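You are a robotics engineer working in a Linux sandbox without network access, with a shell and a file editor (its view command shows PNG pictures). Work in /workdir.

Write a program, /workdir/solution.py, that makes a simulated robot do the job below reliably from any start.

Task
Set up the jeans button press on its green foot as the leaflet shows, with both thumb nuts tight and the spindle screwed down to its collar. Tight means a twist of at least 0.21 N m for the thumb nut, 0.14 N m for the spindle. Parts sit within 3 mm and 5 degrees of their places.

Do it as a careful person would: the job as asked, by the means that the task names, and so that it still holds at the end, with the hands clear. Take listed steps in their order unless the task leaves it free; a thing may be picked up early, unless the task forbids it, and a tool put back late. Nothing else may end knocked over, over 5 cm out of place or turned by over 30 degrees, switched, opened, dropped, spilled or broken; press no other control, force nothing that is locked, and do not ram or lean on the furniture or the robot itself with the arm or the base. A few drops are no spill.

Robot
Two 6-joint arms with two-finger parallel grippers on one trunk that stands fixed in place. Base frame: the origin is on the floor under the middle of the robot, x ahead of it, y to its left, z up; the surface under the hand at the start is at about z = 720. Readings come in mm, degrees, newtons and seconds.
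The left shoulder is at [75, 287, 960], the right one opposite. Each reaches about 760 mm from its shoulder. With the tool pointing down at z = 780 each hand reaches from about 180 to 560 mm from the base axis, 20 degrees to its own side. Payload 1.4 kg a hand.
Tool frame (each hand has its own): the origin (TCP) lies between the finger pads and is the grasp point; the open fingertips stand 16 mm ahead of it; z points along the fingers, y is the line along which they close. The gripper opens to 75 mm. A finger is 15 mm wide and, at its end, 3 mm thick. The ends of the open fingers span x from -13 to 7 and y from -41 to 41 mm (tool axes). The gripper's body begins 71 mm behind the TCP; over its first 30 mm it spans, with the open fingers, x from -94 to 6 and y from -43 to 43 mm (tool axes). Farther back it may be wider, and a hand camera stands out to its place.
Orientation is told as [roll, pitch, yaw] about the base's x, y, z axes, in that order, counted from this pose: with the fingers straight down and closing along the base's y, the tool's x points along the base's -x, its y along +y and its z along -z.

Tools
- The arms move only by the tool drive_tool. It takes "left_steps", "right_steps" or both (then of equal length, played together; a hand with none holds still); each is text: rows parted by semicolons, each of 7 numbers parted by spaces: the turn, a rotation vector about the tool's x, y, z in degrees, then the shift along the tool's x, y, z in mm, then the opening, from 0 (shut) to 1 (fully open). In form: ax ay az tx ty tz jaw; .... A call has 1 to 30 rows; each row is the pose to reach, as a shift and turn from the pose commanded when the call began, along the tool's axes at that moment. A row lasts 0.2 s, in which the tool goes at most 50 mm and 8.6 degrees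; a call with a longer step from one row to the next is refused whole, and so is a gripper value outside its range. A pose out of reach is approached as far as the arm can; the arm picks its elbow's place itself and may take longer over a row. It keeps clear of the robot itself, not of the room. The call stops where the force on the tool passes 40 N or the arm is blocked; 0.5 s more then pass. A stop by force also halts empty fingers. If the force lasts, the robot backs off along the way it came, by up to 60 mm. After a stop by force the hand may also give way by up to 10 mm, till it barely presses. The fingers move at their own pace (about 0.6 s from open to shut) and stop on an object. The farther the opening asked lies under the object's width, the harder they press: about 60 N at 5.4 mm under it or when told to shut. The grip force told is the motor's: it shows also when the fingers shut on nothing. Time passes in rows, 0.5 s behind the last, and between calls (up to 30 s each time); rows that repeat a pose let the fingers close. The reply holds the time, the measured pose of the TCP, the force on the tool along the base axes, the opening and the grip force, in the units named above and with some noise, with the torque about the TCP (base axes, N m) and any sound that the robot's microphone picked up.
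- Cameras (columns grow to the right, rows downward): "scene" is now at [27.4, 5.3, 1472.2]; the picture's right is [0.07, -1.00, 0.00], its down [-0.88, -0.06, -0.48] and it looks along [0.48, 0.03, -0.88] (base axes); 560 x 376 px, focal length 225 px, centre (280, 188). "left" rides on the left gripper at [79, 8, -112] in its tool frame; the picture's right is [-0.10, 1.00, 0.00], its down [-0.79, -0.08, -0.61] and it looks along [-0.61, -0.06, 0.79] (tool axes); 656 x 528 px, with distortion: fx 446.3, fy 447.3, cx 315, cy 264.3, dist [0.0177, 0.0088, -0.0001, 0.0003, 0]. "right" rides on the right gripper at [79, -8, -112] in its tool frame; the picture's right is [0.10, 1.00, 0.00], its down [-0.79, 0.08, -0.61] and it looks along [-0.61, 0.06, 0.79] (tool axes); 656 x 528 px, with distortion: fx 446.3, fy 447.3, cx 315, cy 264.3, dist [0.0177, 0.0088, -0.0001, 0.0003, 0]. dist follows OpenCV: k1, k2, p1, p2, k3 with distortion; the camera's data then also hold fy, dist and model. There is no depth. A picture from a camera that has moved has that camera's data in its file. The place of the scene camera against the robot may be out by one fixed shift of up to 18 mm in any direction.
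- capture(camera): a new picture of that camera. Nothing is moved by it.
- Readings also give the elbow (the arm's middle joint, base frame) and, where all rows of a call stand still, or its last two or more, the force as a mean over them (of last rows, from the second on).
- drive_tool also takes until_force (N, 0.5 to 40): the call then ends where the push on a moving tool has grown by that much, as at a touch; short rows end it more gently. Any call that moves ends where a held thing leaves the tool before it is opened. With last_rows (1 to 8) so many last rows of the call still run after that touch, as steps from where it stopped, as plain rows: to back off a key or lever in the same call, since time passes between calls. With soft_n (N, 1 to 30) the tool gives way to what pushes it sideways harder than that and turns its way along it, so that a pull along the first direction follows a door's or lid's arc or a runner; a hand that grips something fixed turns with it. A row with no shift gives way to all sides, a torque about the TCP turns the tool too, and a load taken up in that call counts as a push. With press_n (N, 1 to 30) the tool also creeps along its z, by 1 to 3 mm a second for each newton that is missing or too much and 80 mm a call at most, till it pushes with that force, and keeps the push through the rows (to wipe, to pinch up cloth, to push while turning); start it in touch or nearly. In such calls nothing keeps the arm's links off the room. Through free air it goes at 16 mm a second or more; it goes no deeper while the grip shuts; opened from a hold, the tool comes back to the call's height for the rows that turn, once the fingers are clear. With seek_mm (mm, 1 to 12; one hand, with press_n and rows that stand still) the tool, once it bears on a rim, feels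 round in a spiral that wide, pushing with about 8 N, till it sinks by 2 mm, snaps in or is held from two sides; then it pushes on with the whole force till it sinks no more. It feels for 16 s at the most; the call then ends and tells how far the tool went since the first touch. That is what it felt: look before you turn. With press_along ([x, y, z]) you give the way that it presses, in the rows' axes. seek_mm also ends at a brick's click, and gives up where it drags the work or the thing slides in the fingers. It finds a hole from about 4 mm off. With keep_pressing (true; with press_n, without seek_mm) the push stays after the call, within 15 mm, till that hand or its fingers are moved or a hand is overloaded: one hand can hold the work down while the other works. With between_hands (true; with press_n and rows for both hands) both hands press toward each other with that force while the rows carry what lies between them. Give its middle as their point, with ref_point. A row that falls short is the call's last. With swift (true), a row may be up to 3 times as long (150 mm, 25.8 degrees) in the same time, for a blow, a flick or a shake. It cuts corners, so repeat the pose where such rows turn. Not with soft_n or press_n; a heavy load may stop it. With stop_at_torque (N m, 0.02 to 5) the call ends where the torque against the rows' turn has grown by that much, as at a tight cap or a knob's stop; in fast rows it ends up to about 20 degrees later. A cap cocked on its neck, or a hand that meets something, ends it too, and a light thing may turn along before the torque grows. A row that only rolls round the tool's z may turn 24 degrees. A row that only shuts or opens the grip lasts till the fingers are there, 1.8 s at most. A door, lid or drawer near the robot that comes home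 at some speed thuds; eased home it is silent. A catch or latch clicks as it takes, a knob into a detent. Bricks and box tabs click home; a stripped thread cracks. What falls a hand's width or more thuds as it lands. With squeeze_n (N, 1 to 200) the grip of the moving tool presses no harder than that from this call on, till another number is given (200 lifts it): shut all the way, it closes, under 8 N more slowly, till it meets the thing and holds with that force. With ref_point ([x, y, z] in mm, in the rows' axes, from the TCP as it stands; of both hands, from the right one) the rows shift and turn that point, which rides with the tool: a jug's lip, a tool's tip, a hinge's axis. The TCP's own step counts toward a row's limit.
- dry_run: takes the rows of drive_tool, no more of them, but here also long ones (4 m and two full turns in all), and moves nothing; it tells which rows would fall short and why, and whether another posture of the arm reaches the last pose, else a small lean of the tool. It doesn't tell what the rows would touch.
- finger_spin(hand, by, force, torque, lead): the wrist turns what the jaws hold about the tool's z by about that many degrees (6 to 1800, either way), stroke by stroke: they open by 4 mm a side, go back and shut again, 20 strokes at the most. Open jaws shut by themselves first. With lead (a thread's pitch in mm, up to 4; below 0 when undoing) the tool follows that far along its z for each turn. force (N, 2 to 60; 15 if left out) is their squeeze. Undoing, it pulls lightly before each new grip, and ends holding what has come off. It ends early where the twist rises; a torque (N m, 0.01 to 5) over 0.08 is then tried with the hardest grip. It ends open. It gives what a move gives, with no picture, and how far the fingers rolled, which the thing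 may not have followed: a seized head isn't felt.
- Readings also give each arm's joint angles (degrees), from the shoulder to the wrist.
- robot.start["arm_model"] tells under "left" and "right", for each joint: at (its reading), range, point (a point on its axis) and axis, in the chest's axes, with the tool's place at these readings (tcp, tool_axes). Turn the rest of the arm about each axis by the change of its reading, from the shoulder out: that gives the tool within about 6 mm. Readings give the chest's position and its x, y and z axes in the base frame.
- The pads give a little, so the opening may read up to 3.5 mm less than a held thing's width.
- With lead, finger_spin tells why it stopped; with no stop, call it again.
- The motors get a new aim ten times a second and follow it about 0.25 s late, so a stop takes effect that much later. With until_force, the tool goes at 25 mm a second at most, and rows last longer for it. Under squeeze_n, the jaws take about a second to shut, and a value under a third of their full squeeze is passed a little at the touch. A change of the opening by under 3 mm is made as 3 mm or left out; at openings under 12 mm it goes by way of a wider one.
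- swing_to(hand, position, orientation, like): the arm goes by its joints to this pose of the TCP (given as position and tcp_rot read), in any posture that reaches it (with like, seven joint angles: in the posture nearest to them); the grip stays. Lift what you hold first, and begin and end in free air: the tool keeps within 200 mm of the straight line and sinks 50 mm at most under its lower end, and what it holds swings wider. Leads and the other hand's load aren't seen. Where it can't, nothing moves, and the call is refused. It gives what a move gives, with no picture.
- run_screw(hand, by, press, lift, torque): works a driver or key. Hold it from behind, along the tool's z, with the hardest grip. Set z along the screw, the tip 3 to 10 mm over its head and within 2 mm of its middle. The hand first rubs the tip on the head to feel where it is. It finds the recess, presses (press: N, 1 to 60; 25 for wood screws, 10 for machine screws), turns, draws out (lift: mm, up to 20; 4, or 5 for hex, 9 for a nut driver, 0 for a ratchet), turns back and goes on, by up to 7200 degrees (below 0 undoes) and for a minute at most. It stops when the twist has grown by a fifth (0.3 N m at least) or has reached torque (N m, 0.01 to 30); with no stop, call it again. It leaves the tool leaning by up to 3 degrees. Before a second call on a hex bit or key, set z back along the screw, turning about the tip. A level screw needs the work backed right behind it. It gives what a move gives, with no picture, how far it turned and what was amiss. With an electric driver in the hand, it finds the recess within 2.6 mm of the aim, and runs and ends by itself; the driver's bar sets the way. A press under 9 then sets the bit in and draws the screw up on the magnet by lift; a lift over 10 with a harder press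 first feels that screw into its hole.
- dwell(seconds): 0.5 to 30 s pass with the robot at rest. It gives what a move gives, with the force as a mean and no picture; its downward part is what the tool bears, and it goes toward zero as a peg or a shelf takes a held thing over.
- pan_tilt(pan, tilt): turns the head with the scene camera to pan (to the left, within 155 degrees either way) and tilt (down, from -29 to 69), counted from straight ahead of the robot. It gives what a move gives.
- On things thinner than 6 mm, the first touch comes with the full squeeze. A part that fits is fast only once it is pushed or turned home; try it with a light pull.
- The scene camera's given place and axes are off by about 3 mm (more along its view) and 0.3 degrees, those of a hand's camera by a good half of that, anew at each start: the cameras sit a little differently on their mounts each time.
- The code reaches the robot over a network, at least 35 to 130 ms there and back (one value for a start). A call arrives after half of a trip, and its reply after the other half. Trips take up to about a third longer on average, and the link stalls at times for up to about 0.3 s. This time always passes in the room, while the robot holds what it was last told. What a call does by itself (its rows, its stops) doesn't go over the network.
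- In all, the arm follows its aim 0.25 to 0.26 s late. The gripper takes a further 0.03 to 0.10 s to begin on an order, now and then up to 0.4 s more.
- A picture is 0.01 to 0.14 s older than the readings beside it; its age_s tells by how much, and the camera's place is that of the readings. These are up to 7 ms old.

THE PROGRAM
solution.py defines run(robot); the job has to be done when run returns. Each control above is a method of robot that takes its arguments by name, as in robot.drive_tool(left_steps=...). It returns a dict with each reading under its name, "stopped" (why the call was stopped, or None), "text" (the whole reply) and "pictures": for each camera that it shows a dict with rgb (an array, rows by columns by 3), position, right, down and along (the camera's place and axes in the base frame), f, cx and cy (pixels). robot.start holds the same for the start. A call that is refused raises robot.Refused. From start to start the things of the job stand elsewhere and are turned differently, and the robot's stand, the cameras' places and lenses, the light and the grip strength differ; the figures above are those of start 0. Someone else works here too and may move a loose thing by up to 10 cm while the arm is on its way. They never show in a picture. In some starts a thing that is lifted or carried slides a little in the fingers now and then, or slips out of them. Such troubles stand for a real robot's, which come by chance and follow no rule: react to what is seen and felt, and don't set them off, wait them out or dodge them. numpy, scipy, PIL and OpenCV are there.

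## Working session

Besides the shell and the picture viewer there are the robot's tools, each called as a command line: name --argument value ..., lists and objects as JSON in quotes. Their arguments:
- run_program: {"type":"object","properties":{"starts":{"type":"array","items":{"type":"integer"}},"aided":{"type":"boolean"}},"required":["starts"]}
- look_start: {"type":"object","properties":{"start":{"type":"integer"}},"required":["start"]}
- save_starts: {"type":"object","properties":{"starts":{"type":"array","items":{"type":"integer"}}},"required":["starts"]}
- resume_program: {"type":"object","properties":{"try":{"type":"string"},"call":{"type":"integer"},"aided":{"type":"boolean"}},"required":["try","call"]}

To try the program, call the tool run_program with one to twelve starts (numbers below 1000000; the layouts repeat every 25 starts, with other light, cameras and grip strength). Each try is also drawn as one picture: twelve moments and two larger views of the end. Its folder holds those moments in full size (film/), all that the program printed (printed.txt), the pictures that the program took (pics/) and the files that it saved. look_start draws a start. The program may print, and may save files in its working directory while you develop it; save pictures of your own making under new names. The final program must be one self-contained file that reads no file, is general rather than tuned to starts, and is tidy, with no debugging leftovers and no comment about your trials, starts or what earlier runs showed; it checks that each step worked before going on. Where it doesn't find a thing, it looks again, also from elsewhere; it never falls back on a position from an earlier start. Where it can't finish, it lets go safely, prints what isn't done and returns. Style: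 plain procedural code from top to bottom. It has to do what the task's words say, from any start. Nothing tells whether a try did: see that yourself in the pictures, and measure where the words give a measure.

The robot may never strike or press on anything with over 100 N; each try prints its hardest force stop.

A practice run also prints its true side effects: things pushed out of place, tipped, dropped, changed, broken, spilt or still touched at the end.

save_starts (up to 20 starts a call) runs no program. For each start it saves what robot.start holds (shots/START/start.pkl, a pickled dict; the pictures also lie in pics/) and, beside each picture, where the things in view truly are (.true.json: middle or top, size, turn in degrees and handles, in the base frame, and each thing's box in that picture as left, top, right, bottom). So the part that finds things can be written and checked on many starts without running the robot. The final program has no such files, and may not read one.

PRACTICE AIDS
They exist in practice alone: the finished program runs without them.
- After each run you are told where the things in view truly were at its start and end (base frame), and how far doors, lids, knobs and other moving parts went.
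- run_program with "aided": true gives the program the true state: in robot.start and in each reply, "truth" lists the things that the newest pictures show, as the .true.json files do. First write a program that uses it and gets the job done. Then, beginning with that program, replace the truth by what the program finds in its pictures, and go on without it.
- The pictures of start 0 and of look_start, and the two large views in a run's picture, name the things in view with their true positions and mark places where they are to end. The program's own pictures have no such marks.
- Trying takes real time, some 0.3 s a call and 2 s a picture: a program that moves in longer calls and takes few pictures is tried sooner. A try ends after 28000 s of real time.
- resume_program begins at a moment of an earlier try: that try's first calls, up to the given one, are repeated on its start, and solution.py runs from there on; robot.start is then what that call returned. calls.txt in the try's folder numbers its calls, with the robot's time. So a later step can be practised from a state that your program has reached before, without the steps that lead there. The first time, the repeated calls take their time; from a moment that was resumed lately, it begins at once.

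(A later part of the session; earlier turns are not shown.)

```bash
cd /workdir; cat src/d_survey.py src/e_calib.py src/f_motion.py src/g_plan.py
```

```text
# ---------------------------------------------------------------- finding things with the head camera

def blobs(view):
    """The coloured patches within the arms' range: their colour, middle and area in square mm."""
    tint = view['tint']
    red = tint['red'] > 0.3
    for colour, mask in (('green', tint['green'] > 0.4), ('red', red),
                         ('warm', (tint['wood'] > 0.3) & (grown(red.astype(np.uint8), 2) == 0))):
        closed = cv2.morphologyEx(mask.astype(np.uint8), cv2.MORPH_CLOSE, np.ones((3, 3), np.uint8))
        _, _, stats, middles = cv2.connectedComponentsWithStats(closed)
        for area, pixel in zip(stats[1:, 4], middles[1:]):
            middle = onto_level(view, pixel, TABLE + 15)
            scale = np.linalg.norm(middle - view['camera'][:3, 3]) / view['f'][0]
            if middle[0] > 150 and min(np.hypot(*(middle - arm_base(hand))[:2]) for hand in SIDE) < 820:
                yield colour, middle, area * scale ** 2


# What a patch may be: name, colour, least and most area, turn after which it looks the same.
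SIGHTS = [('foot', 'green', 6000, 26000, 180), ('bridge', 'green', 1200, 9000, 180), ('sleeve', 'red', 150, 2600, 0),
          ('nut', 'warm', 150, 2200, 0), ('full block', 'warm', 3500, 18000, 360),
          ('plate on rest', 'warm', 250, 6000, 180)]


def sightings(view):
    """What the head camera sees, the best likeness first: (likeness, name, place)."""
    seen = []
    for colour, middle, area in blobs(view):
        for name, wanted, least, most, period in SIGHTS:
            if colour != wanted or not least < area < most:
                continue
            likeness, place = search(view, MODELS[name], flat(*middle[:2], TABLE), 12 if period else 3,
                                     range(0, max(period, 1), 15), 1)
            if period and likeness > 0.5:
                likeness, place = search(view, MODELS[name], place, 2, range(-9, 10, 3), 1)
            seen.append((likeness, name, place))
    kept = []
    for sight in sorted(seen, key=lambda s: -s[0]):
        if sight[0] > 0.55 and all(apart(sight[2], other[2]) > 24 for other in kept):
            kept.append(sight)
    return kept


CELL = 5.0
MAP_CORNER, MAP_SIZE = np.array([0.0, -900.0]), (200, 360)


def cells(points):
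    return np.clip(np.round((points[..., :2] - MAP_CORNER) / CELL).astype(int), 0, np.array(MAP_SIZE) - 1)


def map_surroundings(view, known):
    """Distance maps to the low and to the tall things that are no part of the job: trays, cards and walls."""
    grey = view['rgb'].mean(2)
    lines = cv2.morphologyEx(grey, cv2.MORPH_BLACKHAT, np.ones((5, 5), np.uint8)) > 7
    bare = (grey > 105) & (np.ptp(view['rgb'], axis=2) < 22) & ~lines
    for model, place in known:
        bare |= grown(silhouette(view, model, place), 5) > 0
    bare = cv2.morphologyEx(bare.astype(np.uint8), cv2.MORPH_OPEN, np.ones((9, 9), np.uint8))
    ground = np.c_[np.indices(MAP_SIZE).reshape(2, -1).T * CELL + MAP_CORNER, np.full(np.prod(MAP_SIZE), TABLE)]
    free = sample(bare, project(view, apply(inv(view['camera']), ground)).reshape(*MAP_SIZE, 2))
    own = [place[:2, 3] for _, place in known] + [(x, y) for x in (0, 300) for y in (-400, 400)]
    cv2.fillConvexPoly(free, cv2.convexHull(cells(np.array(own))[:, ::-1].astype(np.int32)), 1)
    labels = cv2.connectedComponents(free, connectivity=4)[1]
    _, labels, stats, _ = cv2.connectedComponentsWithStats((labels != labels[tuple(cells(known[0][1][:2, 3]))]).astype(np.uint8))
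    tall = (stats[:, 2:4].max(1) * CELL > 300)[labels] & (labels > 0)
    return [cv2.distanceTransform((~mask).astype(np.uint8), cv2.DIST_L2, 5) * CELL for mask in (labels > 0, tall)]


# ---------------------------------------------------------------- where the hands truly are

# The unknown errors: for each arm six joint offsets and the camera's seat, then the foot's x, y, yaw and z.
OFFSETS = {'left': slice(0, 6), 'right': slice(12, 18)}
SEATS = {'left': slice(6, 12), 'right': slice(18, 24)}
ERROR_SIZES = np.r_[np.tile([0.8, 0.8, 1.2, 2.2, 1.3, 2.7, 1.7, 1.7, 2.2, 0.22, 0.22, 0.22], 2), 14, 14, 3, 2]
GIVE = np.array([0, 0.04, 0, 0.55, 0.2, 0.1])   # degrees for each N m, not shown in the readings


def sag(hand, q):
    """How far the joints give under the arm's weight and its load."""
    T, axes, points = chain(hand, q)
    centres = np.array([(points[1] + points[2]) / 2, (points[2] + points[3]) / 2, points[3], points[4],
                        points[4] + 70 * T[:3, 2], apply(T, [79, 0, -112]), T[:3, 3]])
    masses = np.array([1.3, 1.0, 0.45, 0.4, 0.65, 0.08, STATE['load'][hand]])
    levers = np.cross(axes[:, None], centres[None] - points[:, None])[..., 2]
    return -9.81e-3 * GIVE * ((levers * (np.arange(6)[:, None] <= [1, 2, 3, 4, 5, 5, 5])) @ masses)


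def read_pose(hand):
    reply = STATE['reply']
    R = Rotation.from_euler('xyz', reply[hand + '_tcp_rot'], degrees=True).as_matrix()
    return pose(R @ DOWN, reply[hand + '_position'])


def true_joints(hand, read):
    q = joints(hand, read)
    return q + STATE['errors'][OFFSETS[hand]] + sag(hand, q)


def read_joints(hand, T):
    q = joints(hand, T) - STATE['errors'][OFFSETS[hand]]
    return q - sag(hand, q)


def tool(hand):
    return chain(hand, true_joints(hand, read_pose(hand)))[0]


def mount(hand):
    return STATE['mount'][hand] @ twist(STATE['errors'][SEATS[hand]])


def foot_place():
    x, y, yaw, z = STATE['errors'][24:]
    return STATE['foot'] @ flat(x, y, z, yaw)


def swings(axes, points, T):
    """How T moves, in its own frame, for each degree about each of the axes."""
    return np.r_[T[:3, :3].T @ np.radians(np.cross(axes, T[:3, 3] - points)).T, T[:3, :3].T @ axes.T]


def solve_errors():
    """Finds the errors with which all pictures of the foot agree best."""
    for step in range(4):
        normal = np.diag(1 / ERROR_SIZES ** 2)
        pull = -normal @ STATE['errors']
        foot = foot_place()
        for hand, q, seen, info in STATE['foot views']:
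            T, axes, points = chain(hand, q + STATE['errors'][OFFSETS[hand]])
            camera = T @ mount(hand)
            by_joints = swings(axes, points, foot)
            J = np.zeros((6, 28))
            J[:, OFFSETS[hand]] = by_joints
            J[:, SEATS[hand]] = np.c_[np.r_[foot[:3, :3].T @ camera[:3, :3], np.zeros((3, 3))],
                                      swings(camera[:3, :3].T, camera[:3, 3], foot)]
            J[[0, 1, 5, 2], [24, 25, 26, 27]] = -1
            miss = untwist(inv(foot) @ camera @ seen)
            noise = 0.08 ** 2 * by_joints @ by_joints.T + np.diag([0.2, 0.2, 0.2, 0.05, 0.05, 0.05]) ** 2
            weight = np.linalg.inv(np.linalg.inv(info + 1e-4 * np.eye(6)) + noise)
            if step > 1:
                weight /= 1 + miss @ weight @ miss / 30
            normal += J.T @ weight @ J
            pull -= J.T @ weight @ miss
        STATE['errors'] = STATE['errors'] + np.linalg.solve(normal, pull)


def look(hand):
    """A view from the hand's camera, placed where the camera truly is."""
    STATE['reply'] = STATE['robot'].dwell(seconds=0.5)
    view = prepare(STATE['robot'].capture(camera=hand)['pictures'][hand])
    view['joints'] = true_joints(hand, view['camera'] @ inv(STATE['mount'][hand]))
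    view['tool'] = chain(hand, view['joints'])[0]
    view['camera'] = view['tool'] @ mount(hand)
    view['hidden'] = grown(finger_mask(view, mount(hand), gap_of(hand)), 6)
    keep(hand, view)  #D
    return view



# ---------------------------------------------------------------- moving

FULL_GAP = 75.0
FRICTION = np.array([0.17, 0.8, 0.55, 0.45, 0.5, 0.42])   # degrees by which a moving joint trails its command
STIFFNESS = np.array([1.4, 1.4, 1.4, 0.2, 0.2, 0.2])       # N m for each degree


def gap_of(hand):
    return STATE['reply'][hand + '_finger_gap']


def line(A, B, step=30.0):
    """Poses on the straight way from A to B."""
    way = untwist(inv(A) @ B)
    count = int(max(1, np.ceil(np.linalg.norm(way[:3]) / step - 0.01), np.ceil(np.linalg.norm(way[3:]) / 6.5)))
    return [A @ twist(way * (i + 1) / count) for i in range(count)]


def lag(hand):
    return joints(hand, STATE['command'][hand]) - joints(hand, read_pose(hand))


def drive(hand, commands, gap=None, **options):
    """Sends poses as the motors read them. Returns why the robot stopped early, or None."""
    STATE['gap'][hand] = STATE['gap'][hand] if gap is None else float(np.clip(gap, 0, FULL_GAP))
    poses = []
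    for command in commands:
        last = poses[-1] if poses else STATE['command'][hand]
        way = untwist(inv(last) @ command)
        poses += line(last, command) if np.linalg.norm(way[:3]) > 48 or np.linalg.norm(way[3:]) > 8.3 else [command]
    while poses:
        start, rows = STATE['command'][hand], []
        while poses and len(rows) < 30 and not (rows and np.linalg.norm(rows[-1][3:]) > 165):
            rows.append(untwist(inv(start) @ poses.pop(0)))
        text = '; '.join(' '.join('%.4f' % v for v in (*row[3:], *row[:3], STATE['gap'][hand] / FULL_GAP)) for row in rows)
        reply = STATE['reply'] = STATE['robot'].drive_tool(**{hand + '_steps': text}, **options)
        STATE['command'][hand] = start @ twist(rows[-1])
        trace(hand, options)  #D
        if reply['stopped'] or 'short by' in reply['text']:
            STATE['command'][hand] = read_pose(hand)
            STATE['adrift'] = set(SIDE)
            say('  STOP', reply['stopped'], extra(reply)[:170])  #D
            return reply['stopped'] or 'a pose was out of reach'
    return None


def hang(hand, q, push=0.0):
    """How far the commands have to lead, apart from friction, to carry the load and push down with push N."""
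    T, axes, points = chain(hand, q)
    levers = np.cross(axes, T[:3, 3] - points)[:, 2] / 1000
    return STATE['bias'][hand] + (9.81 * STATE['load'][hand] - push) * levers / STIFFNESS


def follow(hand, path, gap=None, push=0.0, learn=0.0, **options):
    """Leads the tool through true poses, with each joint's command ahead by its friction."""
    last, command = joints(hand, read_pose(hand)), joints(hand, STATE['command'][hand])
    way, commands = np.zeros(6), []
    for T in path:
        q = read_joints(hand, T)
        moves = np.abs(q - last) > 0.04
        way[moves], last[moves] = np.sign(q - last)[moves], q[moves]
        command = np.where(way != 0, last + hang(hand, q, push) + FRICTION * way, command)
        commands.append(chain(hand, command)[0])
    stopped = drive(hand, commands, gap, **options)
    if not stopped:
        STATE['bias'][hand] += learn * np.abs(way) * np.clip(last - joints(hand, read_pose(hand)), -3, 3)
    return stopped


def glide(hand, path, gap=None, learn=0.3):
    """A move through free air. What is missed at its end corrects the next commands."""
    stopped = follow(hand, path, gap, learn=learn)
    if stopped:
        raise Trouble('the %s hand was stopped: %s' % (hand, stopped))


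def move(hand, goal, gap=None, step=30.0):
    glide(hand, line(tool(hand), goal, step), gap)


def sparing(hand, goal, point):
    """A pose that puts the point where goal does, and leaves joints alone that are all but right."""
    now, q = true_joints(hand, read_pose(hand)), joints(hand, goal)
    q[4:] = np.where(np.abs(q - now) < 0.45, now, q)[4:]
    T, axes, points = chain(hand, q)
    rates = np.radians(np.cross(axes, apply(T, point) - points))
    ways = np.array([(1, 0, 0, 0, 0, 0), (0, 1, 0, -1, 0, 0), (0, 0, 1, -1, 0, 0)])
    q += np.linalg.lstsq((ways @ rates).T, apply(goal, point) - apply(T, point), rcond=1e-3)[0] @ ways
    if abs(q[0] - now[0]) * np.linalg.norm(rates[0]) < 0.4:
        q[0] = now[0]
    return chain(hand, q)[0]


def miss(hand, goal, point):
    """How far a point that rides with the tool lies beside its goal, with a little for the tool's turn."""
    beside = np.hypot(*(apply(tool(hand), point) - apply(goal, point))[:2])
    return np.hypot(beside, 0.5 * np.linalg.norm(untwist(inv(goal) @ tool(hand))[3:]))


def come_down(hand, goal, point=(0, 0, 0), tolerance=0.8, tries=4):
    """Comes down to goal from just above, again until it hits: only so does friction repeat itself."""
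    for attempt in range(tries):
        end = sparing(hand, goal, point)
        above = flat(z=10) @ end
        glide(hand, line(tool(hand), above, 10) + line(above, end, 2.5), learn=0.7 if attempt == 0 else 0.5)
        if miss(hand, goal, point) < tolerance and abs(tool(hand)[2, 3] - goal[2, 3]) < 2.2:
            break
    say('    down', attempt, apply(tool(hand), point) - apply(goal, point), round(np.linalg.norm(untwist(inv(goal) @ tool(hand))[3:]), 2))  #D


def resync(hand):
    """After a stop the commanded pose is unknown, so it is set anew. Only in free air."""
    if hand in STATE['adrift']:
        T = read_pose(hand)
        angles = Rotation.from_matrix(T[:3, :3] @ DOWN).as_euler('xyz', degrees=True)
        try:
            STATE['reply'] = STATE['robot'].swing_to(hand=hand, position=T[:3, 3].tolist(), orientation=angles.tolist())
        except STATE['robot'].Refused:
            say('  swing refused')  #D
            return
        STATE['command'][hand] = T
        STATE['adrift'].discard(hand)
        STATE['bias'][hand] *= 0


def raised(hand, T, z):
    """The pose at height z or above, shifted as far as the reach and the robot's body demand."""
    T = flat(z=max(0, z - T[2, 3])) @ T
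    inward = apply(flat(yaw=heading(hand, T[:3, 3])), [-8, 0, 0])
    for _ in range(15):
        if joints(hand, T)[2] < JOINT_LOW[2] + 6:
            T = flat(*inward) @ T
        elif off_body(hand, T) < 20:
            T = flat(x=6) @ T
    return T


def clear_height():
    """With the TCP this high, an empty hand passes over everything."""
    return TABLE + (245 if 'spindle' in fitted_names() else 170)


def travel(hand, goal, gap=None, higher=0.0):
    """Goes up, over by the joints and down to the goal."""
    z = clear_height() + higher
    here = tool(hand)
    up, over = raised(hand, here, z), raised(hand, goal, z)
    path = line(here, up) if up[2, 3] > here[2, 3] + 3 else []
    if hand in STATE['adrift']:
        if path:
            follow(hand, path)
        resync(hand)
        up = raised(hand, tool(hand), z)
        path = line(tool(hand), up)
    a, b = joints(hand, up), joints(hand, over)
    count = int(np.ceil(max(np.abs(b - a).max() / 5, np.linalg.norm(up[:3, 3] - over[:3, 3]) / 35, 1)))
    for share in np.arange(1, count + 1) / count:
        path.append(raised(hand, chain(hand, a + (b - a) * share)[0], z - 5))
    if over[2, 3] > goal[2, 3] + 1:
        path += line(over, goal)
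    glide(hand, path, gap)


def park(hand):
    """Takes the hand out of the head camera's view and the other hand's way."""
    rest = pose(aim(0, 25), [300, 340 * SIDE[hand], 1090])
    if np.linalg.norm(tool(hand)[:3, 3] - rest[:3, 3]) > 40:
        travel(hand, rest, higher=40)
        STATE['adrift'].add(hand)


def set_fingers(hand, gap, squeeze=None):
    options = {} if squeeze is None else dict(squeeze_n=squeeze)
    drive(hand, [STATE['command'][hand]] * 2, gap, **options)

# ---------------------------------------------------------------- choosing a grip

# below: how far the part hangs under its origin. period: the turn after which it looks the same (0: any).
# rims: the heights over its seat at which it has to find a hole or a post. pitch: of its thread.
PARTS = {
    'die': dict(below=13, period=0, squeeze=200, mass=0.08, rims=(13,)),
    'sleeve': dict(below=0, period=0, squeeze=15, mass=0.02, rims=(98, 70)),
    'plate': dict(below=12, period=180, squeeze=200, mass=0.5, rims=(62, 34)),
    'bridge': dict(below=0, period=180, squeeze=200, mass=0.55, rims=(28,)),
    'nut': dict(below=0, period=0, squeeze=30, mass=0.07, rims=(10,), pitch=1.25),
    'spindle': dict(below=45, period=60, squeeze=200, mass=0.12, rims=(45,), pitch=1.75),
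}


def grip(name, width, tip, period=0, shift=0.0, roll=0.0):
    """A way to hold a part: its width there, the fingertips' height over its origin, the turn after which the
    grip fits again, how far it lies toward the part's near end and how far the tool leans sideways."""
    return dict(name=name, width=width, tip=tip, period=period, shift=shift, roll=roll)


GRIPS = {g['name']: g for g in (grip('die', 28, 3), grip('sleeve', 26, 23), grip('plate', 32, 0, 180),
                                grip('bridge', 32, 4, 180), grip('nut', 28, 5.5), grip('spindle', 43, 22, 60))}
# These only serve to fetch a part that lies too far for the usual grip.
FAR_GRIPS = [grip('bridge', 28, 19), grip('plate', 32, 0, 180, shift=48), grip('plate', 32, 0, 180, shift=57),
             grip('plate', 35, 1.5, 180, roll=24), grip('plate', 35, 1.5, 180, roll=-24), grip('sleeve', 26, 28, shift=4)]
PAD_MIDDLE = np.array([0.0, 0.0, 8.0])
SPARE_GAP = 18.0
TILTS = range(5, 56, 5)


def gripper_points(gap):
    """Points on the surface of the fingers, the body, the wrist and the camera, in the tool's frame."""
    if gap not in STATE['clouds']:
        points = []
        for z in np.linspace(16, -58, 22):
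            back = np.interp(-z, [-16, -13.5, 5, 26, 42, 55], [-4, -7, -22, -40, -60, -94])
            front = np.interp(-z, [-16, -12], [4, 7])
            thick = np.interp(-z, [-16, -2, 15, 22, 36, 58], [3, 4.7, 8, 11, 18, 28])
            for x in np.linspace(back, front, int((front - back) / 5) + 2):
                across = np.linspace(0, thick, int(thick / 5) + 2 if x in (back, front) else 2)
                points += [(x, side * (gap / 2 + y), z) for side in (-1, 1) for y in across]
        points += [(x, y, -58) for x in np.arange(-94, 8, 6) for y in np.arange(-gap / 2, gap / 2, 6)]
        points += [(x, y, z) for z in (-71, -85, -101) for x in np.linspace(-94, 6, 15) for y in np.linspace(-43, 43, 13)
                   if x in (-94, 6) or abs(y) == 43]
        points += [(-44 + 36 * np.cos(a), 36 * np.sin(a), z) for z in range(-110, -210, -12) for a in np.arange(0, 6.2, 0.3)]
        points += [(x, y, -108) for x in range(0, 66, 7) for y in (-16, -8, 0, 8, 16)]
        points += [(x, y, z) for x in range(64, 104, 7) for y in range(-24, 25, 8) for z in (-102, -118, -134)]
        STATE['clouds'][gap] = np.array(points, float)
    return STATE['clouds'][gap]


def beside(points, p):
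    """How far points lie to the side of a prism."""
    return np.hypot(*np.maximum(np.abs(points[:, :2] - p['at']) - p['core'], 0).T) - p['radius']


def distance_to(points, things):
    return np.min([beside(apply(inv(place), points), p) for model, place in things for p in model], axis=0)


def clearance(T, gap, things):
    """The least distance between the gripper at T and the things, or the table beyond the fingertips."""
    local = gripper_points(round(gap))
    points = apply(T, local)
    low, tall = (distances[tuple(cells(points).T)] for distances in STATE['surroundings'])
    least = min(points[local[:, 2] < -40, 2].min() - TABLE - 4, np.maximum(low, points[:, 2] - TABLE - 45).min(), tall.min() - 8)
    for model, place in things:
        top = place[2, 3] + max(p['z'][1] for p in model)
        near = points[(points[:, 2] < top + 12) & (np.hypot(*(points[:, :2] - place[:2, 3]).T) < 130)]
        if len(near):
            near = apply(inv(place), near)
            for p in model:
                if p['kind'] != 'hole':
                    least = min(least, np.maximum(beside(near, p), near[:, 2] - p['z'][1]).min())
    return least


def grip_pose(how, place, yaw, tilt):
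    """The tool's pose that holds the upright part at place."""
    R = aim(0, tilt)
    depth = -min((R @ [4, 0, 16])[2], (R @ [7, 0, 12])[2])
    T = pose(R, [-how['shift'] - (R @ PAD_MIDDLE)[0], 0, how['tip'] + depth])
    middle = flat(z=7)
    return flat(*place[:3, 3], yaw) @ middle @ pose(about(0, how['roll']), [0, 0, 0]) @ inv(middle) @ T


def ease(hand, T, rise, gap, things):
    """Rates a tool pose, with the way up from it: 0 where it can't be used, 1 where all is roomy."""
    spare = min(room(hand, T), room(hand, flat(z=rise) @ T))
    if spare <= 0:
        return 0.0
    return float(ramp(spare, -8, 24) * ramp(clearance(T, gap, things), 0.5, 7))


def best_yaw(hand, how, place, tilt, rise, spare_gap, things):
    """The easiest way to hold a part at place with this tilt: (ease, yaw)."""
    rated = []
    for yaw in yaw_of(place) + np.arange(0, 360, how['period'] or 10):
        off = abs(wrap(yaw - heading(hand, place[:3, 3])))
        rating = ease(hand, grip_pose(how, place, yaw, tilt), rise, how['width'] + spare_gap, things) if off < 135 else 0
        rated.append((rating * (1 - off / 600), yaw))
    return max(rated)


def stroke_range(hand, how, place, tilt, rise, things):
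    """The widest range of yaws through which the hand can turn a part at place: (from, to), clockwise."""
    best, start = (0, 0), None
    for yaw in heading(hand, place[:3, 3]) + np.arange(110, -111, -10):
        if ease(hand, grip_pose(how, place, yaw, tilt), rise, how['width'] + 14, things) < 0.3:
            start = None
        else:
            start = yaw if start is None else start
            best = max(best, (start, yaw), key=lambda r: r[0] - r[1])
    return best


def ways_to_seat(name, seat):
    """With which hands and tilts the part can be put on its seat: {(hand, tilt): (ease, yaw)}."""
    how, rise, things = GRIPS[name], PARTS[name]['rims'][0] + 5, press_things() + loose_things()
    seat, ways = foot_place() @ seat, {}
    for hand in SIDE:
        for tilt in TILTS:
            if 'pitch' in PARTS[name]:
                first, last = stroke_range(hand, how, seat, tilt, rise, things)
                ways[hand, tilt] = (float(ramp(first - last, 30, 200)), first)
            else:
                ways[hand, tilt] = best_yaw(hand, how, flat(z=3) @ seat, tilt, rise, 5, things)
    return {key: way for key, way in ways.items() if way[0] > 0}


def plan_grip(how, place, ways):
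    """The best of these ways for a part that lies at place: its hand, tilt and yaws. None if there is none."""
    things = press_things() + loose_things(but=place)
    best = dict(ease=0.0)
    for (hand, tilt), (putting, seat_yaw) in sorted(ways.items(), key=lambda way: -way[1][0]):
        putting *= 1 - abs(tilt - 15) / 120
        if putting > best['ease']:
            taking, yaw = best_yaw(hand, how, place, tilt, PARTS[how['name']]['below'] + 25, SPARE_GAP, things)
            if taking * putting > best['ease']:
                best = dict(ease=taking * putting, name=how['name'], how=how, hand=hand, tilt=tilt, yaw=yaw, seat_yaw=seat_yaw)
    return best if best['ease'] else None


def free_spots(name):
    """Places on the table with room around them for this part, those within easy reach of both hands first."""
    need = 105 if PARTS[name]['period'] == 180 else 55
    spots = np.array([(x, y, TABLE) for x in range(290, 560, 20) for y in range(-400, 401, 20)], float)
    spare = np.minimum(STATE['surroundings'][0][tuple(cells(spots).T)], distance_to(spots, press_things() + loose_things()))
    cost = np.hypot(spots[:, 0] - 360, spots[:, 1] / 2) + 6 * np.maximum(need - spare, 0)
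    return [flat(*spots[i, :2], TABLE + PARTS[name]['below']) for i in np.argsort(cost) if spare[i] > need - 25]


def plan_relay(name, place, ways):
    """A way to bring a part to a spot on the table from which one of these ways works. None if there is none."""
    anyhow = {(hand, tilt): (1.0, 0.0) for hand in SIDE for tilt in TILTS}
    plans = [plan_grip(how, place, anyhow) for how in [GRIPS[name]] + FAR_GRIPS if how['name'] == name]
    things = press_things() + loose_things(but=place)
    for plan in sorted(filter(None, plans), key=lambda p: -p['ease'] * (3 if p['how'] is GRIPS[name] else 1)):
        hand, how = plan['hand'], plan['how']
        held = inv(grip_pose(how, place, plan['yaw'], plan['tilt'])) @ place
        spots = [spot for spot in free_spots(name) if apart(spot, flat(*arm_base(hand))) < 540]
        for spot in spots[:40:4]:
            for yaw in heading(hand, spot[:3, 3]) + np.array([0, -30, 30, -60, 60, -90, 90]):
                T = grip_pose(how, spot, yaw, plan['tilt'])
                if ease(hand, T, 40, how['width'] + SPARE_GAP, things) > 0.6:
                    onward = plan_grip(GRIPS[name], T @ held, ways)
                    if onward and onward['ease'] > 0.5 * max(way[0] for way in ways.values()):
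                        return dict(plan, spot=T @ held, seat_yaw=yaw)
    return None


def viewpoint(hand, point, yaw, tilt, z):
    """A tool pose at height z from which the camera sees point just beyond the fingertips."""
    R = aim(yaw, tilt)
    seat = STATE['mount'][hand]
    ray, eye = R @ seat[:3, :3] @ [0, -0.22, 1], R @ seat[:3, 3]
    return pose(R, point - eye + ray * (z + eye[2] - point[2]) / ray[2])


def best_viewpoint(hand, point, yaw, tilt, z):
    """The viewpoint within reach that is nearest to this yaw and tilt."""
    ahead = heading(hand, point)
    options = [(abs(wrap(y - yaw)) + 2 * abs(t - tilt), y, t) for y in [yaw, *(ahead + np.arange(-90, 91, 15))]
               for t in range(0, 45, 5)]
    for _, y, t in sorted(options):
        T = viewpoint(hand, point, y, t, z)
        if room(hand, T) > 8 and clearance(T, FULL_GAP, []) > 12:
            return T
    return None
```

```bash
cd /workdir; cat src/h_find.py src/i_take.py src/j_put.py 
```

```text
# ---------------------------------------------------------------- what stands where

KIT = {'bridge': 1, 'sleeve': 2, 'nut': 2, 'full block': 1, 'plate on rest': 1}
HEAD_POSES = ((0, 58), (22, 52), (-22, 52), (0, 66))


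def fitted_names():
    return [name for name, _ in STATE['fitted']]


def press_things():
    """The foot and the parts that are on it, as (model, place)."""
    foot = foot_place()
    return [(MODELS['foot'], foot)] + [(MODELS[name], foot @ seat) for name, seat in STATE['fitted']]


def loose_things(but=None):
    """The things on the table as (model, place), but for the part at one place."""
    return [(MODELS[name], place) for _, name, place in STATE['loose']
            if but is None or apart(place, but) > 15 or 'block' in name]


def head_view(pan, tilt):
    for hand in SIDE:
        park(hand)
    if STATE['head'] != (pan, tilt):
        STATE['reply'], STATE['head'] = STATE['robot'].pan_tilt(pan=pan, tilt=tilt), (pan, tilt)
    view = prepare(STATE['robot'].capture(camera='scene')['pictures']['scene'])
    view['camera'] = STATE['head shift'] @ view['camera']
    keep('scene', view)  #D
    return view


def best_kit(seen):
    """The likeliest sightings of the things that are not yet on the press."""
    seen = [s for s in seen if np.abs(apply(inv(foot_place()), s[2][:3, 3])[:2] / [100, 50]).max() > 1]
    return [s for name, count in KIT.items() for s in [s for s in seen if s[1] == name][:count - fitted_names().count(name)]]


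def survey(wanted):
    """Notes the loose things that the head camera sees, and returns the places of the wanted ones."""
    for pan, tilt in HEAD_POSES:
        STATE['loose'] = best_kit(sightings(head_view(pan, tilt))) + STATE['set down']
        say('survey', *['%s %.2f %s' % (n[:6], l, T[:2, 3].round()) for l, n, T in STATE['loose']])  #D
        places = [place for _, name, place in STATE['loose'] if name == wanted]
        if places:
            return places
    raise Trouble('it is nowhere to be seen')


def see_foot(hand, first):
    """Measures the foot with the hand's camera and adds that to the calibration."""
    view = look(hand)
    _, place = search(view, MODELS['foot'], foot_place(), 120 if first else 40, (-6, 0, 6) if first else (0,), 4)
    found = fit(view, MODELS['foot'], place, [30, 30, 30, 8, 8, 8], reaches=(20, 14, 10, 6, 4, 3, 2))
    say('  foot', hand, round(found['share'], 2), found['good'], untwist(inv(foot_place()) @ found['place']))  #D
    if found['share'] < 0.5 or found['good'] < 80:
        return False
    STATE['foot views'].append((hand, view['joints'] - STATE['errors'][OFFSETS[hand]],
                                inv(view['camera']) @ found['place'], found['info']))
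    solve_errors()
    return True


def calibrate(hand):
    """Looks at the foot from several sides, which tells where the hand and its camera truly are."""
    good = 0
    for swing, tilt, higher in ((0, 15, 30), (-35, 35, 0), (-75, 10, 0), (-20, 0, 20), (35, 35, 0), (75, 10, 0),
                                (0, 25, 60), (-50, 20, 60), (50, 20, 60), (0, 35, 20)):
        middle = apply(foot_place(), [0, 0, 25])
        T = best_viewpoint(hand, middle, heading(hand, middle) + swing, tilt, clear_height() + higher)
        if T is not None and good < 6:
            try:
                travel(hand, T, FULL_GAP)
            except Trouble:
                continue
            good += see_foot(hand, good == 0)
    park(hand)
    if good < 3:
        raise Trouble('the %s camera does not make out the foot' % hand)


def find_foot():
    for pan, tilt in HEAD_POSES:
        view = head_view(pan, tilt)
        seen = sightings(view)
        feet = [place for _, name, place in seen if name == 'foot']
        if feet:
            break
    else:
        raise Trouble('the foot is nowhere to be seen')
    STATE['foot'] = feet[0]
    kit = [(MODELS['foot'], STATE['foot'])] + [(MODELS[name], place) for _, name, place in best_kit(seen)]
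    STATE['surroundings'] = map_surroundings(view, kit)
    for hand in SIDE:
        calibrate(hand)
    STATE['head shift'] = flat(*(foot_place()[:2, 3] - STATE['foot'][:2, 3]))
    view['camera'] = STATE['head shift'] @ view['camera']
    STATE['surroundings'] = map_surroundings(view, [(model, STATE['head shift'] @ place) for model, place in kit])
    say('errors', STATE['errors'], 'foot', foot_place()[:3, 3])  #D


# ---------------------------------------------------------------- taking a part

# What a part is seen as while it waits in its holder: for the head camera, for the hand's, and its place in it.
HOLDERS = {'die': ('full block', 'full block', flat(DIE_X, 0, BLOCK_TOP)),
           'spindle': ('full block', 'block with spindle', flat(SPINDLE_X, 0, COLLAR_Z, 30)),
           'plate': ('plate on rest', 'plate on rest', flat(z=REST_TOP))}


def holder(name):
    return HOLDERS[name] if name in HOLDERS and name not in STATE['taken'] else (name, name, flat())


def hiding(view, place, things):
    """The mask of the view, widened by the things that stand between the camera and place."""
    hidden = view['hidden'].copy()
    eye = view['camera']
    for model, where in things:
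        if apart(where, place) > 40 and apart(where, eye) < apart(place, eye) and apply(inv(eye), where[:3, 3])[2] > 90:
            hidden |= grown(silhouette(view, model, where), 3)
    return hidden


def locate(hand, name, expected, span):
    """Measures the place of a thing that stands on the table near where it is expected."""
    view = look(hand)
    model, is_round = MODELS[name], name in ('sleeve', 'nut', 'die')
    likeness, start = search(view, model, expected, span, (0,) if is_round else (-8, -4, 0, 4, 8), 2 if is_round else 4)
    hidden = hiding(view, start, press_things() + loose_things(but=expected))
    found = fit(view, model, start, [8, 8, 2.5, 0.3, 0.3, 0.01 if is_round else 5], reaches=(12, 8, 6, 4, 3, 2), hidden=hidden)
    say('  locate', name, round(likeness, 2), round(found['share'], 2), found['good'], found['place'][:3, 3], untwist(inv(expected) @ found['place']))  #D
    if likeness < 0.5 or found['share'] < 0.4 or found['good'] < 25:
        raise Trouble('it is not where it was seen')
    return found['place']


def holds(plan):
    return STATE['gap'][plan['hand']] == 0 and abs(gap_of(plan['hand']) - plan['how']['width'] + 1) < 5.5


def in_hand(view, plan, sigma):
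    """Measures how the part lies in the tool's frame, also after it has slid."""
    if not holds(plan):
        raise Trouble('it is not in the fingers')
    name, held = plan['name'], plan['held']
    place = view['tool'] @ held
    hidden = view['hidden'].copy()
    for post in (foot_place() @ flat(side * POST_X) for side in (-1, 1)):
        if 20 < apart(post, place) and apart(post, view['camera']) < apart(place, view['camera']):
            hidden |= grown(silhouette(view, POST, post), 5) * (apply(inv(view['camera']), apply(post, [0, 0, 110]))[2] > 25)
    turning = sigma * (0.7 if PARTS[name]['period'] else 0.01)
    best = fit(view, MODELS[name], place, [sigma] * 3 + [0.7 * sigma] * 2 + [turning], reaches=(8, 6, 4, 3, 2), hidden=hidden)
    if best['share'] < 0.6:
        for drop, pivot in ((3, 0), (7, 0), (11, 0), (15, 0), (0, 6), (0, -6), (7, 6), (7, -6), (0, 14), (0, -14)):
            start = flat(z=-drop) @ view['tool'] @ twist([0, 0, 0, 0, pivot, 0]) @ held
            found = fit(view, MODELS[name], start, [3, 3, 3, 3, 3, turning], reaches=(12, 8, 6, 4, 3, 2), hidden=hidden)
            if found['good'] > 1.15 * best['good'] + 5:
                best = found
    plan['held'] = inv(view['tool']) @ best['place']
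    say('  in hand', name, round(best['share'], 2), best['good'], untwist(inv(held) @ plan['held']), 'y', plan['held'][1, 3].round(1))  #D


def pick_up(plan, place, attempt):
    """Looks at the part from near by, grips it and lifts it. Notes its pose in the tool's frame."""
    name, hand, how = plan['name'], plan['hand'], plan['how']
    _, seen_as, inside = holder(name)
    swing = (0, 25, -25)[attempt % 3]
    T = best_viewpoint(hand, apply(place, [0, 0, 15]), plan['yaw'] + swing, 5, clear_height())
    if T is None:
        raise Trouble('no hand can look at it')
    travel(hand, T, FULL_GAP)
    place = locate(hand, seen_as, place, 60)
    things = press_things() + loose_things(but=place @ inside)
    rating, plan['yaw'] = best_yaw(hand, how, place @ inside, plan['tilt'], PARTS[name]['below'] + 25, SPARE_GAP, things)
    goal = grip_pose(how, place @ inside, plan['yaw'], plan['tilt'])
    if room(hand, goal) < -6:
        raise Trouble('it is out of reach')
    travel(hand, raised(hand, goal, goal[2, 3] + 42), higher=-25)
    place = locate(hand, seen_as, place, 24) @ inside
    if how['period']:
        plan['yaw'] = yaw_of(place) + how['period'] * round((plan['yaw'] - yaw_of(place)) / how['period'])
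    goal = grip_pose(how, place, plan['yaw'], plan['tilt'])
    move(hand, flat(z=22) @ goal, how['width'] + SPARE_GAP)
    come_down(hand, goal, PAD_MIDDLE, 1.2)
    if np.linalg.norm(tool(hand)[:3, 3] - goal[:3, 3]) > 5:
        raise Trouble('the fingers did not get round it')
    set_fingers(hand, 0, PARTS[name]['squeeze'])
    plan['held'] = inv(tool(hand)) @ place
    say('  gripped', gap_of(hand), STATE['reply'][hand + '_gripper_force'], untwist(inv(goal) @ tool(hand)))  #D
    if not holds(plan):
        raise Trouble('the fingers shut beside it')
    STATE['plan'], STATE['load'][hand], STATE['set down'] = plan, PARTS[name]['mass'], []
    move(hand, flat(z=PARTS[name]['below'] + 22) @ tool(hand), step=8)
    STATE['taken'].add(name)
    in_hand(look(hand), plan, 2)


def take(name, seat, attempt):
    """Picks the part up so that it can go on its seat. One that lies badly is first set down elsewhere."""
    for _ in range(2):
        wanted, _, inside = holder(name)
        places = survey(wanted)
        ways = ways_to_seat(name, seat)
        plans = [(plan_grip(GRIPS[name], place @ inside, ways), place) for place in places]
        if not any(plan for plan, _ in plans) and name != 'spindle':
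            plans = [(plan_relay(name, place @ inside, ways), place) for place in places]
        if not any(plan for plan, _ in plans):
            break
        plan, place = max((pair for pair in plans if pair[0]), key=lambda pair: pair[0]['ease'])
        say('plan', {k: v for k, v in plan.items() if k not in ('how', 'spot')}, *([list(plan['how'].values()), plan['spot'][:2, 3]] if 'spot' in plan else []))  #D
        pick_up(plan, place, attempt)
        if 'spot' not in plan:
            plan['seat'] = seat
            return plan
        set_down(plan, plan['spot'])
    raise Trouble('no hand can take it to its place')


# ---------------------------------------------------------------- putting a part on the press

PROBES = [(0, 0), (0, 0)] + [(r * np.cos(a), r * np.sin(a)) for r in (1.3, 2.4) for a in np.radians([0, 144, 288, 72, 216])]


def covers(name, seat):
    return [dict(p, kind='cover') for p in moved(MODELS[name], seat[0, 3], seat[2, 3]) if p['kind'] != 'hole']


def see_press(view, plan, place, sigma):
    """Measures where the foot shows in this view, past the part at place."""
    name, foot = plan['name'], plan['foot']
    model = MODELS['foot'] + [p for fitted, seat in STATE['fitted'] for p in covers(fitted, seat)]
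    shadow = grown(silhouette(view, MODELS[name], place), 4)
    top = (inv(foot) @ place)[2, 3] + MODELS[name][0]['z'][1]
    if name in ('plate', 'sleeve') and top < STUD_TOP - 4:
        for side in (-1, 1):
            shadow &= ~grown(silhouette(view, [rod(side * POST_X, 4, top + 3, STUD_TOP, 'steel')], foot), 5)
    found = fit(view, model, foot, [sigma] * 3 + [0.12, 0.12, 0.15], reaches=(8, 6, 4, 3, 2), hidden=view['hidden'] | shadow)
    say('  press', round(found['share'], 2), found['good'], untwist(inv(foot) @ found['place']))  #D
    if found['share'] > 0.45:
        plan['foot'] = found['place']


def holding_at(plan, yaw=None):
    """The tool's pose with which the held part is on its seat."""
    seat, held = plan['foot'] @ plan['seat'], plan['held']
    turn_by = (plan['seat_yaw'] if yaw is None else yaw) - yaw_of(seat @ inv(held))
    if PARTS[plan['name']]['period'] == 180:
        turn_by = 180 * round(turn_by / 180)
    return seat @ flat(yaw=turn_by) @ inv(held)


def rise_of(plan):
    """How high the held part is over its seat."""
    return (inv(plan['foot'] @ plan['seat']) @ tool(plan['hand']) @ plan['held'])[2, 3]


def measure(plan, sigma):
    view = look(plan['hand'])
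    in_hand(view, plan, 1)
    see_press(view, plan, view['tool'] @ plan['held'], sigma)


def carry(plan, goal):
    """Takes the held part over everything to a pose of the tool."""
    travel(plan['hand'], goal, higher=PARTS[plan['name']]['below'] + plan['how']['tip'])


def bring(plan, rise):
    """Carries the part to a place over its seat from which the hand's camera sees the posts."""
    plan['foot'] = foot_place()
    over = flat(z=rise + 14) @ holding_at(plan)
    aside = over[:2, 1] * 34 * (PARTS[plan['name']]['period'] == 180)
    views = [flat(*(side * aside)) @ over for side in (1, -1)]
    carry(plan, raised(plan['hand'], max(views, key=lambda T: room(plan['hand'], T)), 0))
    measure(plan, 2)


def line_up(plan, rise, offset=(0, 0)):
    """Holds the part at rise over its seat, in line with it."""
    hand = plan['hand']
    for _ in range(3):
        tip = apply(plan['held'], [0, 0, -PARTS[plan['name']]['below']])
        come_down(hand, flat(*offset, rise) @ holding_at(plan), tip, 0.7, 3)
        measure(plan, 0.7)
        goal = flat(*offset, rise) @ holding_at(plan)
        tip = apply(plan['held'], [0, 0, -PARTS[plan['name']]['below']])
        say('   lined', apply(tool(hand), tip) - apply(goal, tip))  #D
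        if miss(hand, goal, tip) < 0.9:
            return
    if miss(hand, goal, tip) > 4:
        raise Trouble('it does not come in line with its place')


def sink(plan, rise):
    """Goes straight down toward rise over the seat, in short steps. Returns whether the way was free."""
    hand, command, start = plan['hand'], STATE['command'][plan['hand']], rise_of(plan)
    count = int(np.ceil((start - rise) / 5))
    for depth in (start - rise) * np.arange(1, count + 1) / count:
        stopped = drive(hand, line(STATE['command'][hand], flat(z=-depth) @ command, 2.5))
        if stopped:
            raise Trouble(stopped)
        if rise_of(plan) > start - depth + 4.5:
            say('  blocked at', rise_of(plan), 'behind', rise_of(plan) - start + depth, (tool(hand) @ plan['held'])[:2, 3] - (plan['foot'] @ plan['seat'])[:2, 3], STATE['reply'][hand + '_wrist_force'])  #D
            return False
    say('  sunk', rise_of(plan), (tool(hand) @ plan['held'])[:2, 3] - (plan['foot'] @ plan['seat'])[:2, 3], STATE['reply'][hand + '_wrist_force'])  #D
    return True


def let_go(plan, spare_gap):
    """Takes the push off the part, opens the fingers and lifts them clear of it."""
    hand = plan['hand']
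    STATE['load'][hand] = 0.0
    follow(hand, [tool(hand)])
    set_fingers(hand, plan['how']['width'] + spare_gap)
    STATE['plan'] = None
    move(hand, raised(hand, tool(hand), tool(hand)[2, 3] + 25), step=10)


def set_down(plan, spot):
    """Stands the held part on the table."""
    plan.update(foot=spot, seat=flat())
    carry(plan, flat(z=30) @ holding_at(plan))
    in_hand(look(plan['hand']), plan, 2)
    come_down(plan['hand'], flat(z=8) @ holding_at(plan), tolerance=3, tries=2)
    sink(plan, -12)
    place = tool(plan['hand']) @ plan['held']
    let_go(plan, SPARE_GAP)
    if plan['name'] not in KIT:
        STATE['set down'] = [(1.0, plan['name'], flat(*place[:2, 3], spot[2, 3], yaw_of(place)))]
    look(plan['hand'])  #D
    say('  TRUE', truth(plan['name']))  #D


def seen_on_seat(plan, rise=0.0):
    """Measures with the empty hand's camera how the part lies against its seat."""
    view = look(plan['hand'])
    model, seat = MODELS[plan['name']], plan['foot'] @ plan['seat']
    see_press(view, plan, flat(z=rise) @ seat, 1)
    seat = plan['foot'] @ plan['seat']
    if PARTS[plan['name']]['period'] == 180:
        sigma = [1.5, 1.5, 4, 2, 2, 1.5]
    else:
        sigma = [1.5, 1.5, 4, 2, 2, 0.01]
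    found = fit(view, model, flat(z=rise) @ seat, sigma, reaches=(10, 8, 6, 4, 3, 2))
    say('  seen', plan['name'], round(found['share'], 2), found['good'], untwist(inv(seat) @ found['place']), 'TRUE', [t for t in truth(plan['name']) if np.hypot(*(t[0][:2] - seat[:2, 3])) < 30])  #D
    return inv(seat) @ found['place'], found['share']


def put_on(plan):
    """Lowers the held part into its hole or over its posts, feeling round where it meets a rim, and lets go."""
    rims = PARTS[plan['name']]['rims']
    bring(plan, rims[0] + 4)
    for rim in rims:
        for offset in PROBES:
            line_up(plan, rim + 4, offset)
            if sink(plan, rim - 11) or rise_of(plan) < rim - 6:
                break
        else:
            raise Trouble('it does not go into its place')
    for _ in range(3):
        sink(plan, -9)
        measure(plan, 0.5)
        if rise_of(plan) < 2.5:
            break
        line_up(plan, rise_of(plan) + 3)
    else:
        raise Trouble('it sticks short of its place')
    let_go(plan, 5)
    seen_on_seat(plan)
```

```bash
cd /workdir; cat src/k_screw.py src/l_run.py src/z_debug.py; cat sub.py show.py tr.py; ls; ls runs
```

```text
# ---------------------------------------------------------------- screwing

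def arc(plan, start, end, rise, pitch=0.0, step=7.5):
    """Tool poses that turn about the thread's axis from one yaw to another."""
    yaws = np.linspace(start, end, int(np.ceil(abs(end - start) / step)) + 1)[1:]
    return [flat(z=rise + pitch * (yaw - start) / 360) @ holding_at(plan, yaw) for yaw in yaws]


def rep(plan, tag):  #D
    h = plan['hand']; r = STATE['reply']  #D
    say(tag, 'rise', rise_of(plan), 'xy', (tool(h) @ plan['held'])[:2, 3] - (plan['foot'] @ plan['seat'])[:2, 3], 'lag', lag(h), 'T', r[h + '_torque'][2], 'F', r[h + '_wrist_force'][2], 'gap', gap_of(h), r[h + '_gripper_force'])  #D


def start_thread(plan):
    """Sets the held part on its thread and turns it till a light pull doesn't take it off."""
    hand, part = plan['hand'], PARTS[plan['name']]
    rim = part['rims'][0]
    first, last = stroke_range(hand, plan['how'], foot_place() @ plan['seat'], plan['tilt'], rim + 5, press_things())
    bring(plan, rim + 4)
    for offset in PROBES:
        line_up(plan, rim + 4, offset)
        sink(plan, -5)
        rep(plan, 'set')  #D
        follow(hand, arc(plan, first, last, rise_of(plan), part['pitch']), push=4)
        rep(plan, 'turned')  #D
        rise = rise_of(plan)
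        follow(hand, line(tool(hand), flat(z=8) @ tool(hand), 2))
        rep(plan, 'pulled')  #D
        if rise_of(plan) < rise + 4.5:
            follow(hand, [flat(z=rise - rise_of(plan)) @ tool(hand)])
            measure(plan, 0.5)
            return first, last
        move(hand, flat(z=rim + 12) @ holding_at(plan, last))
        glide(hand, arc(plan, last, first, rim + 12))
    raise Trouble('its thread does not take')


def screw_on(plan):
    hand, part = plan['hand'], PARTS[plan['name']]
    first, last = start_thread(plan)
    rise = rise_of(plan)
    STATE['load'][hand] = 0.0
    for _ in range(14):
        set_fingers(hand, plan['how']['width'] + 14)
        rise = seen_on_seat(plan, rise)[0][2, 3]
        glide(hand, arc(plan, last, first, rise))
        if rise < 0.8:
            raise Trouble('enough')
        set_fingers(hand, 0, 12)
        follow(hand, arc(plan, first, last, rise, part['pitch']))
        rep(plan, 'turned')  #D
        rise += part['pitch'] * (last - first) / 360


# ---------------------------------------------------------------- the job

STEPS = [('die', flat(z=FOOT_TOP)), ('sleeve', flat(-POST_X, 0, FOOT_TOP)), ('sleeve', flat(POST_X, 0, FOOT_TOP)),
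         ('plate', flat(z=FOOT_TOP + 36)), ('bridge', flat(z=POST_TOP)), ('nut', flat(-POST_X, 0, POST_TOP + 18)),
         ('nut', flat(POST_X, 0, POST_TOP + 18)), ('spindle', flat(z=POST_TOP + 26))]


def start_state(robot):
    STATE.clear()
    STATE.update({'robot': robot, 'reply': robot.start, 'errors': np.zeros(28), 'foot views': [], 'head shift': flat(),
                  'head': None, 'adrift': set(SIDE), 'clouds': {}, 'fitted': [], 'loose': [], 'set down': [],
                  'taken': set(), 'plan': None})
    STATE['command'] = {hand: read_pose(hand) for hand in SIDE}
    STATE['mount'] = {hand: inv(read_pose(hand)) @ camera_pose(robot.start['pictures'][hand]) for hand in SIDE}
    STATE['gap'] = {hand: FULL_GAP for hand in SIDE}
    STATE['load'] = {hand: 0.0 for hand in SIDE}
    STATE['bias'] = {hand: np.zeros(6) for hand in SIDE}


def fit_part(name, seat):
    plan = take(name, seat, 0)
    if 'pitch' in PARTS[name]:
        screw_on(plan)
    else:
        put_on(plan)
    STATE['fitted'].append((name, seat))


def run(robot):
    start_state(robot)
    find_foot()
    for name, seat in STEPS:
        fit_part(name, seat)

import pickle, time
np.set_printoptions(precision=1, suppress=True, linewidth=220)
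def drawn(view, scale=1, last=9):
    im=np.clip(view['rgb'][:,:,::-1],0,255).astype(np.uint8); im=cv2.resize(im,None,fx=scale,fy=scale,interpolation=cv2.INTER_CUBIC)
    cs,_=cv2.findContours(cv2.resize(view['hidden'],None,fx=scale,fy=scale),cv2.RETR_LIST,cv2.CHAIN_APPROX_NONE); cv2.drawContours(im,cs,-1,(255,128,0),1)
    for T,M,good in view.get('drawn',[])[-last:]:
        uv=(project(view,apply(T,M['points']))+.5)*scale-.5
        for p,g in zip(uv,good): cv2.circle(im,tuple(int(round(x)) for x in p),1,(0,255,255) if g else (255,0,255),-1)
    return im[::-1,::-1].copy()
import copy, traceback
KEPT=[]
def say(*a):
    print('[%d %.0f]'%(CALLS[0],STATE['reply']['time_s']),*[round(float(x),2) if isinstance(x,(float,np.floating)) else ({k:round(float(v),2) if isinstance(v,(float,np.floating)) else v for k,v in x.items()} if isinstance(x,dict) else x) for x in a])
SNAPS={}; CALLS=[0]; TRACE=[]; TRUTH=[None]; RAW=[None]
def trace(hand,options):
    r=STATE['reply']; TRACE.append(dict(call=CALLS[0],hand=hand,cmd=STATE['command'][hand].copy(),read=read_pose(hand),tool=tool(hand),options=options,F=r[hand+'_wrist_force'],T=r[hand+'_torque'],gap=gap_of(hand),grip=r[hand+'_gripper_force'],stopped=r['stopped'],t=r['time_s'],text=extra(r)))
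    if 'sound' in r['text'] or 'heard' in r['text']: say('   SOUND',extra(r))
def extra(r):
    return ' | '.join(l for l in r['text'].splitlines() if not l.startswith(('time_s','left_','right_','chest','head pan')))
def restore(robot):
    import zlib,base64
    STATE.clear(); STATE.update(pickle.loads(zlib.decompress(base64.b64decode(SAVED[1])))); CALLS[0]=SAVED[0]
    STATE.update(robot=robot,reply=robot.start,clouds={}); STATE['surroundings']=[m.astype(float) for m in STATE['surroundings']]
def truth(name):
    return [(t['centre'],t['yaw'],t.get('tilt')) for t in TRUTH[0] or [] if name in t['name']]
def keep(hand,view):
    KEPT.append((CALLS[0],hand,view,RAW[0],TRUTH[0],gap_of(hand) if hand in SIDE else 0))
class Spy:
    def __init__(s,r): s.r=r; s.start=r.start; s.Refused=r.Refused
    def __getattr__(s,n):
        def f(**k):
            SNAPS[CALLS[0]]=pickle.dumps({a:v for a,v in STATE.items() if a not in('robot','reply','clouds','surroundings')})
            out=getattr(s.r,n)(**k); CALLS[0]+=1
            if n=='capture': RAW[0]=out['pictures'][k['camera']]; TRUTH[0]=out.get('truth')
            return out
        return f
def snapshot():
    return copy.deepcopy({k:v for k,v in STATE.items() if k not in('robot','reply','clouds')})
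def debug_run(f):
    def g(robot):
        try: f(Spy(robot))
        except Exception: print(traceback.format_exc()[-1200:])
        pickle.dump(dict(snaps=SNAPS,trace=TRACE,state=snapshot(),views=[dict(call=c,hand=h,raw={k:x for k,x in raw.items() if k!='rgb'},truth=t,gap=gp,camera=v['camera'],tool=v.get('tool'),joints=v.get('joints'),drawn=[(T,dict(points=M['points'].astype(np.float32)),g) for T,M,g in v.get('drawn',[])],hidden=np.packbits(v['hidden'])) for c,h,v,raw,t,gp in KEPT]),open('log.pkl','wb'))
    return g
run=debug_run(run)
def sub(f,a,b,n=1):
    f='/workdir/src/'+f if '/' not in f else f
    s=open(f).read(); assert a in s,(f,a); open(f,'w').write(s.replace(a,b) if n==0 else s.replace(a,b,n))
from dev import *
import sys,glob,os
def load(run):
    d=glob.glob('/workdir/runs/'+run+'*')[0] if not os.path.isdir('/workdir/runs/'+run) else '/workdir/runs/'+run
    L=pickle.load(open(d+'/log.pkl','rb'))
    fs=sorted([f for f in glob.glob(d+'/pics/*.png') if not os.path.basename(f).startswith('000_')],key=lambda f:int(os.path.basename(f).split('_')[0]))
    for v,f in zip(L['views'],fs[-len(L['views']):]): v['file']=f
    return d,L
def get(d,v):
    f=v['file']
    V=prepare(dict(v['raw'],rgb=cv2.imread(f)[:,:,::-1])); V['camera']=v['camera']; V['tool']=v['tool']; V['drawn']=v['drawn']
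    V['hidden']=np.unpackbits(v['hidden'])[:V['hidden'].size].reshape(V['hidden'].shape); return V
if __name__=='__main__':
    d,L=load(sys.argv[1]); ims=[]
    for c in sys.argv[2:]:
        v=min(L['views'],key=lambda v:abs(v['call']-int(c))); im=drawn(get(d,v))
        im=im[110:528,70:590].copy() if v['hand']!='scene' else cv2.resize(im[::-1,::-1],(520,418))
        cv2.putText(im,str(v['call']),(5,20),0,0.7,(0,0,255),2); ims.append(im)
    n=3 if len(ims)>4 or len(ims)==3 else 2
    while len(ims)%n: ims.append(ims[0]*0)
    cv2.imwrite('/workdir/v/a.png',np.vstack([np.hstack(ims[i:i+n]) for i in range(0,len(ims),n)]))
from show import *
np.set_printoptions(precision=2,suppress=True,linewidth=220,formatter={'float':lambda x:'%5.2f'%x})
d,L=load(sys.argv[1]); a,b=int(sys.argv[2]),int(sys.argv[3]); prev={}
for t in L['trace']:
    h=t['hand']; q=joints(h,t['read']); c=joints(h,t['cmd'])
    if a<=t['call']<=b and h in prev: print(t['call'],'dc',c-prev[h][1],'dq',q-prev[h][0],'lag',c-q,t['tool'][:3,3].round(1))
    prev[h]=(q,c)
build.py
cal.py
dev.py
e1.py
footfits.pkl
geo.py
geo2.py
geo3.py
kin.py
lib0.py
old
parts.py
pics
runs
shots
show.py
solution.py
src
start0
sub.py
t_body.py
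t_body2.py
t_far.py
t_map.py
t_plan.py
t_plan2.py
t_scene.py
tq.py
tr.py
v
vis.py
x1.py
x3.py
x4.py
x5.py
x6.py
x7.py
x8.py
zoom.py
002_start1
004_start0
005_start0
006_start0
006_start1
006_start10
006_start11
006_start2
006_start3
006_start4
006_start5
006_start6
006_start7
006_start8
006_start9
007_start0
007_start3
007_start5
007_start7
008_start0
009_start0
010_start0
011_start0
012_start0
013_start0
014_start0
015_start0
016_start0
017_start1
017_start2
018_start0
019_start0
020_start0
021_start0
022_start0
023_start0
024_start0
025_start0
026_start0
027_start0
028_start0
```

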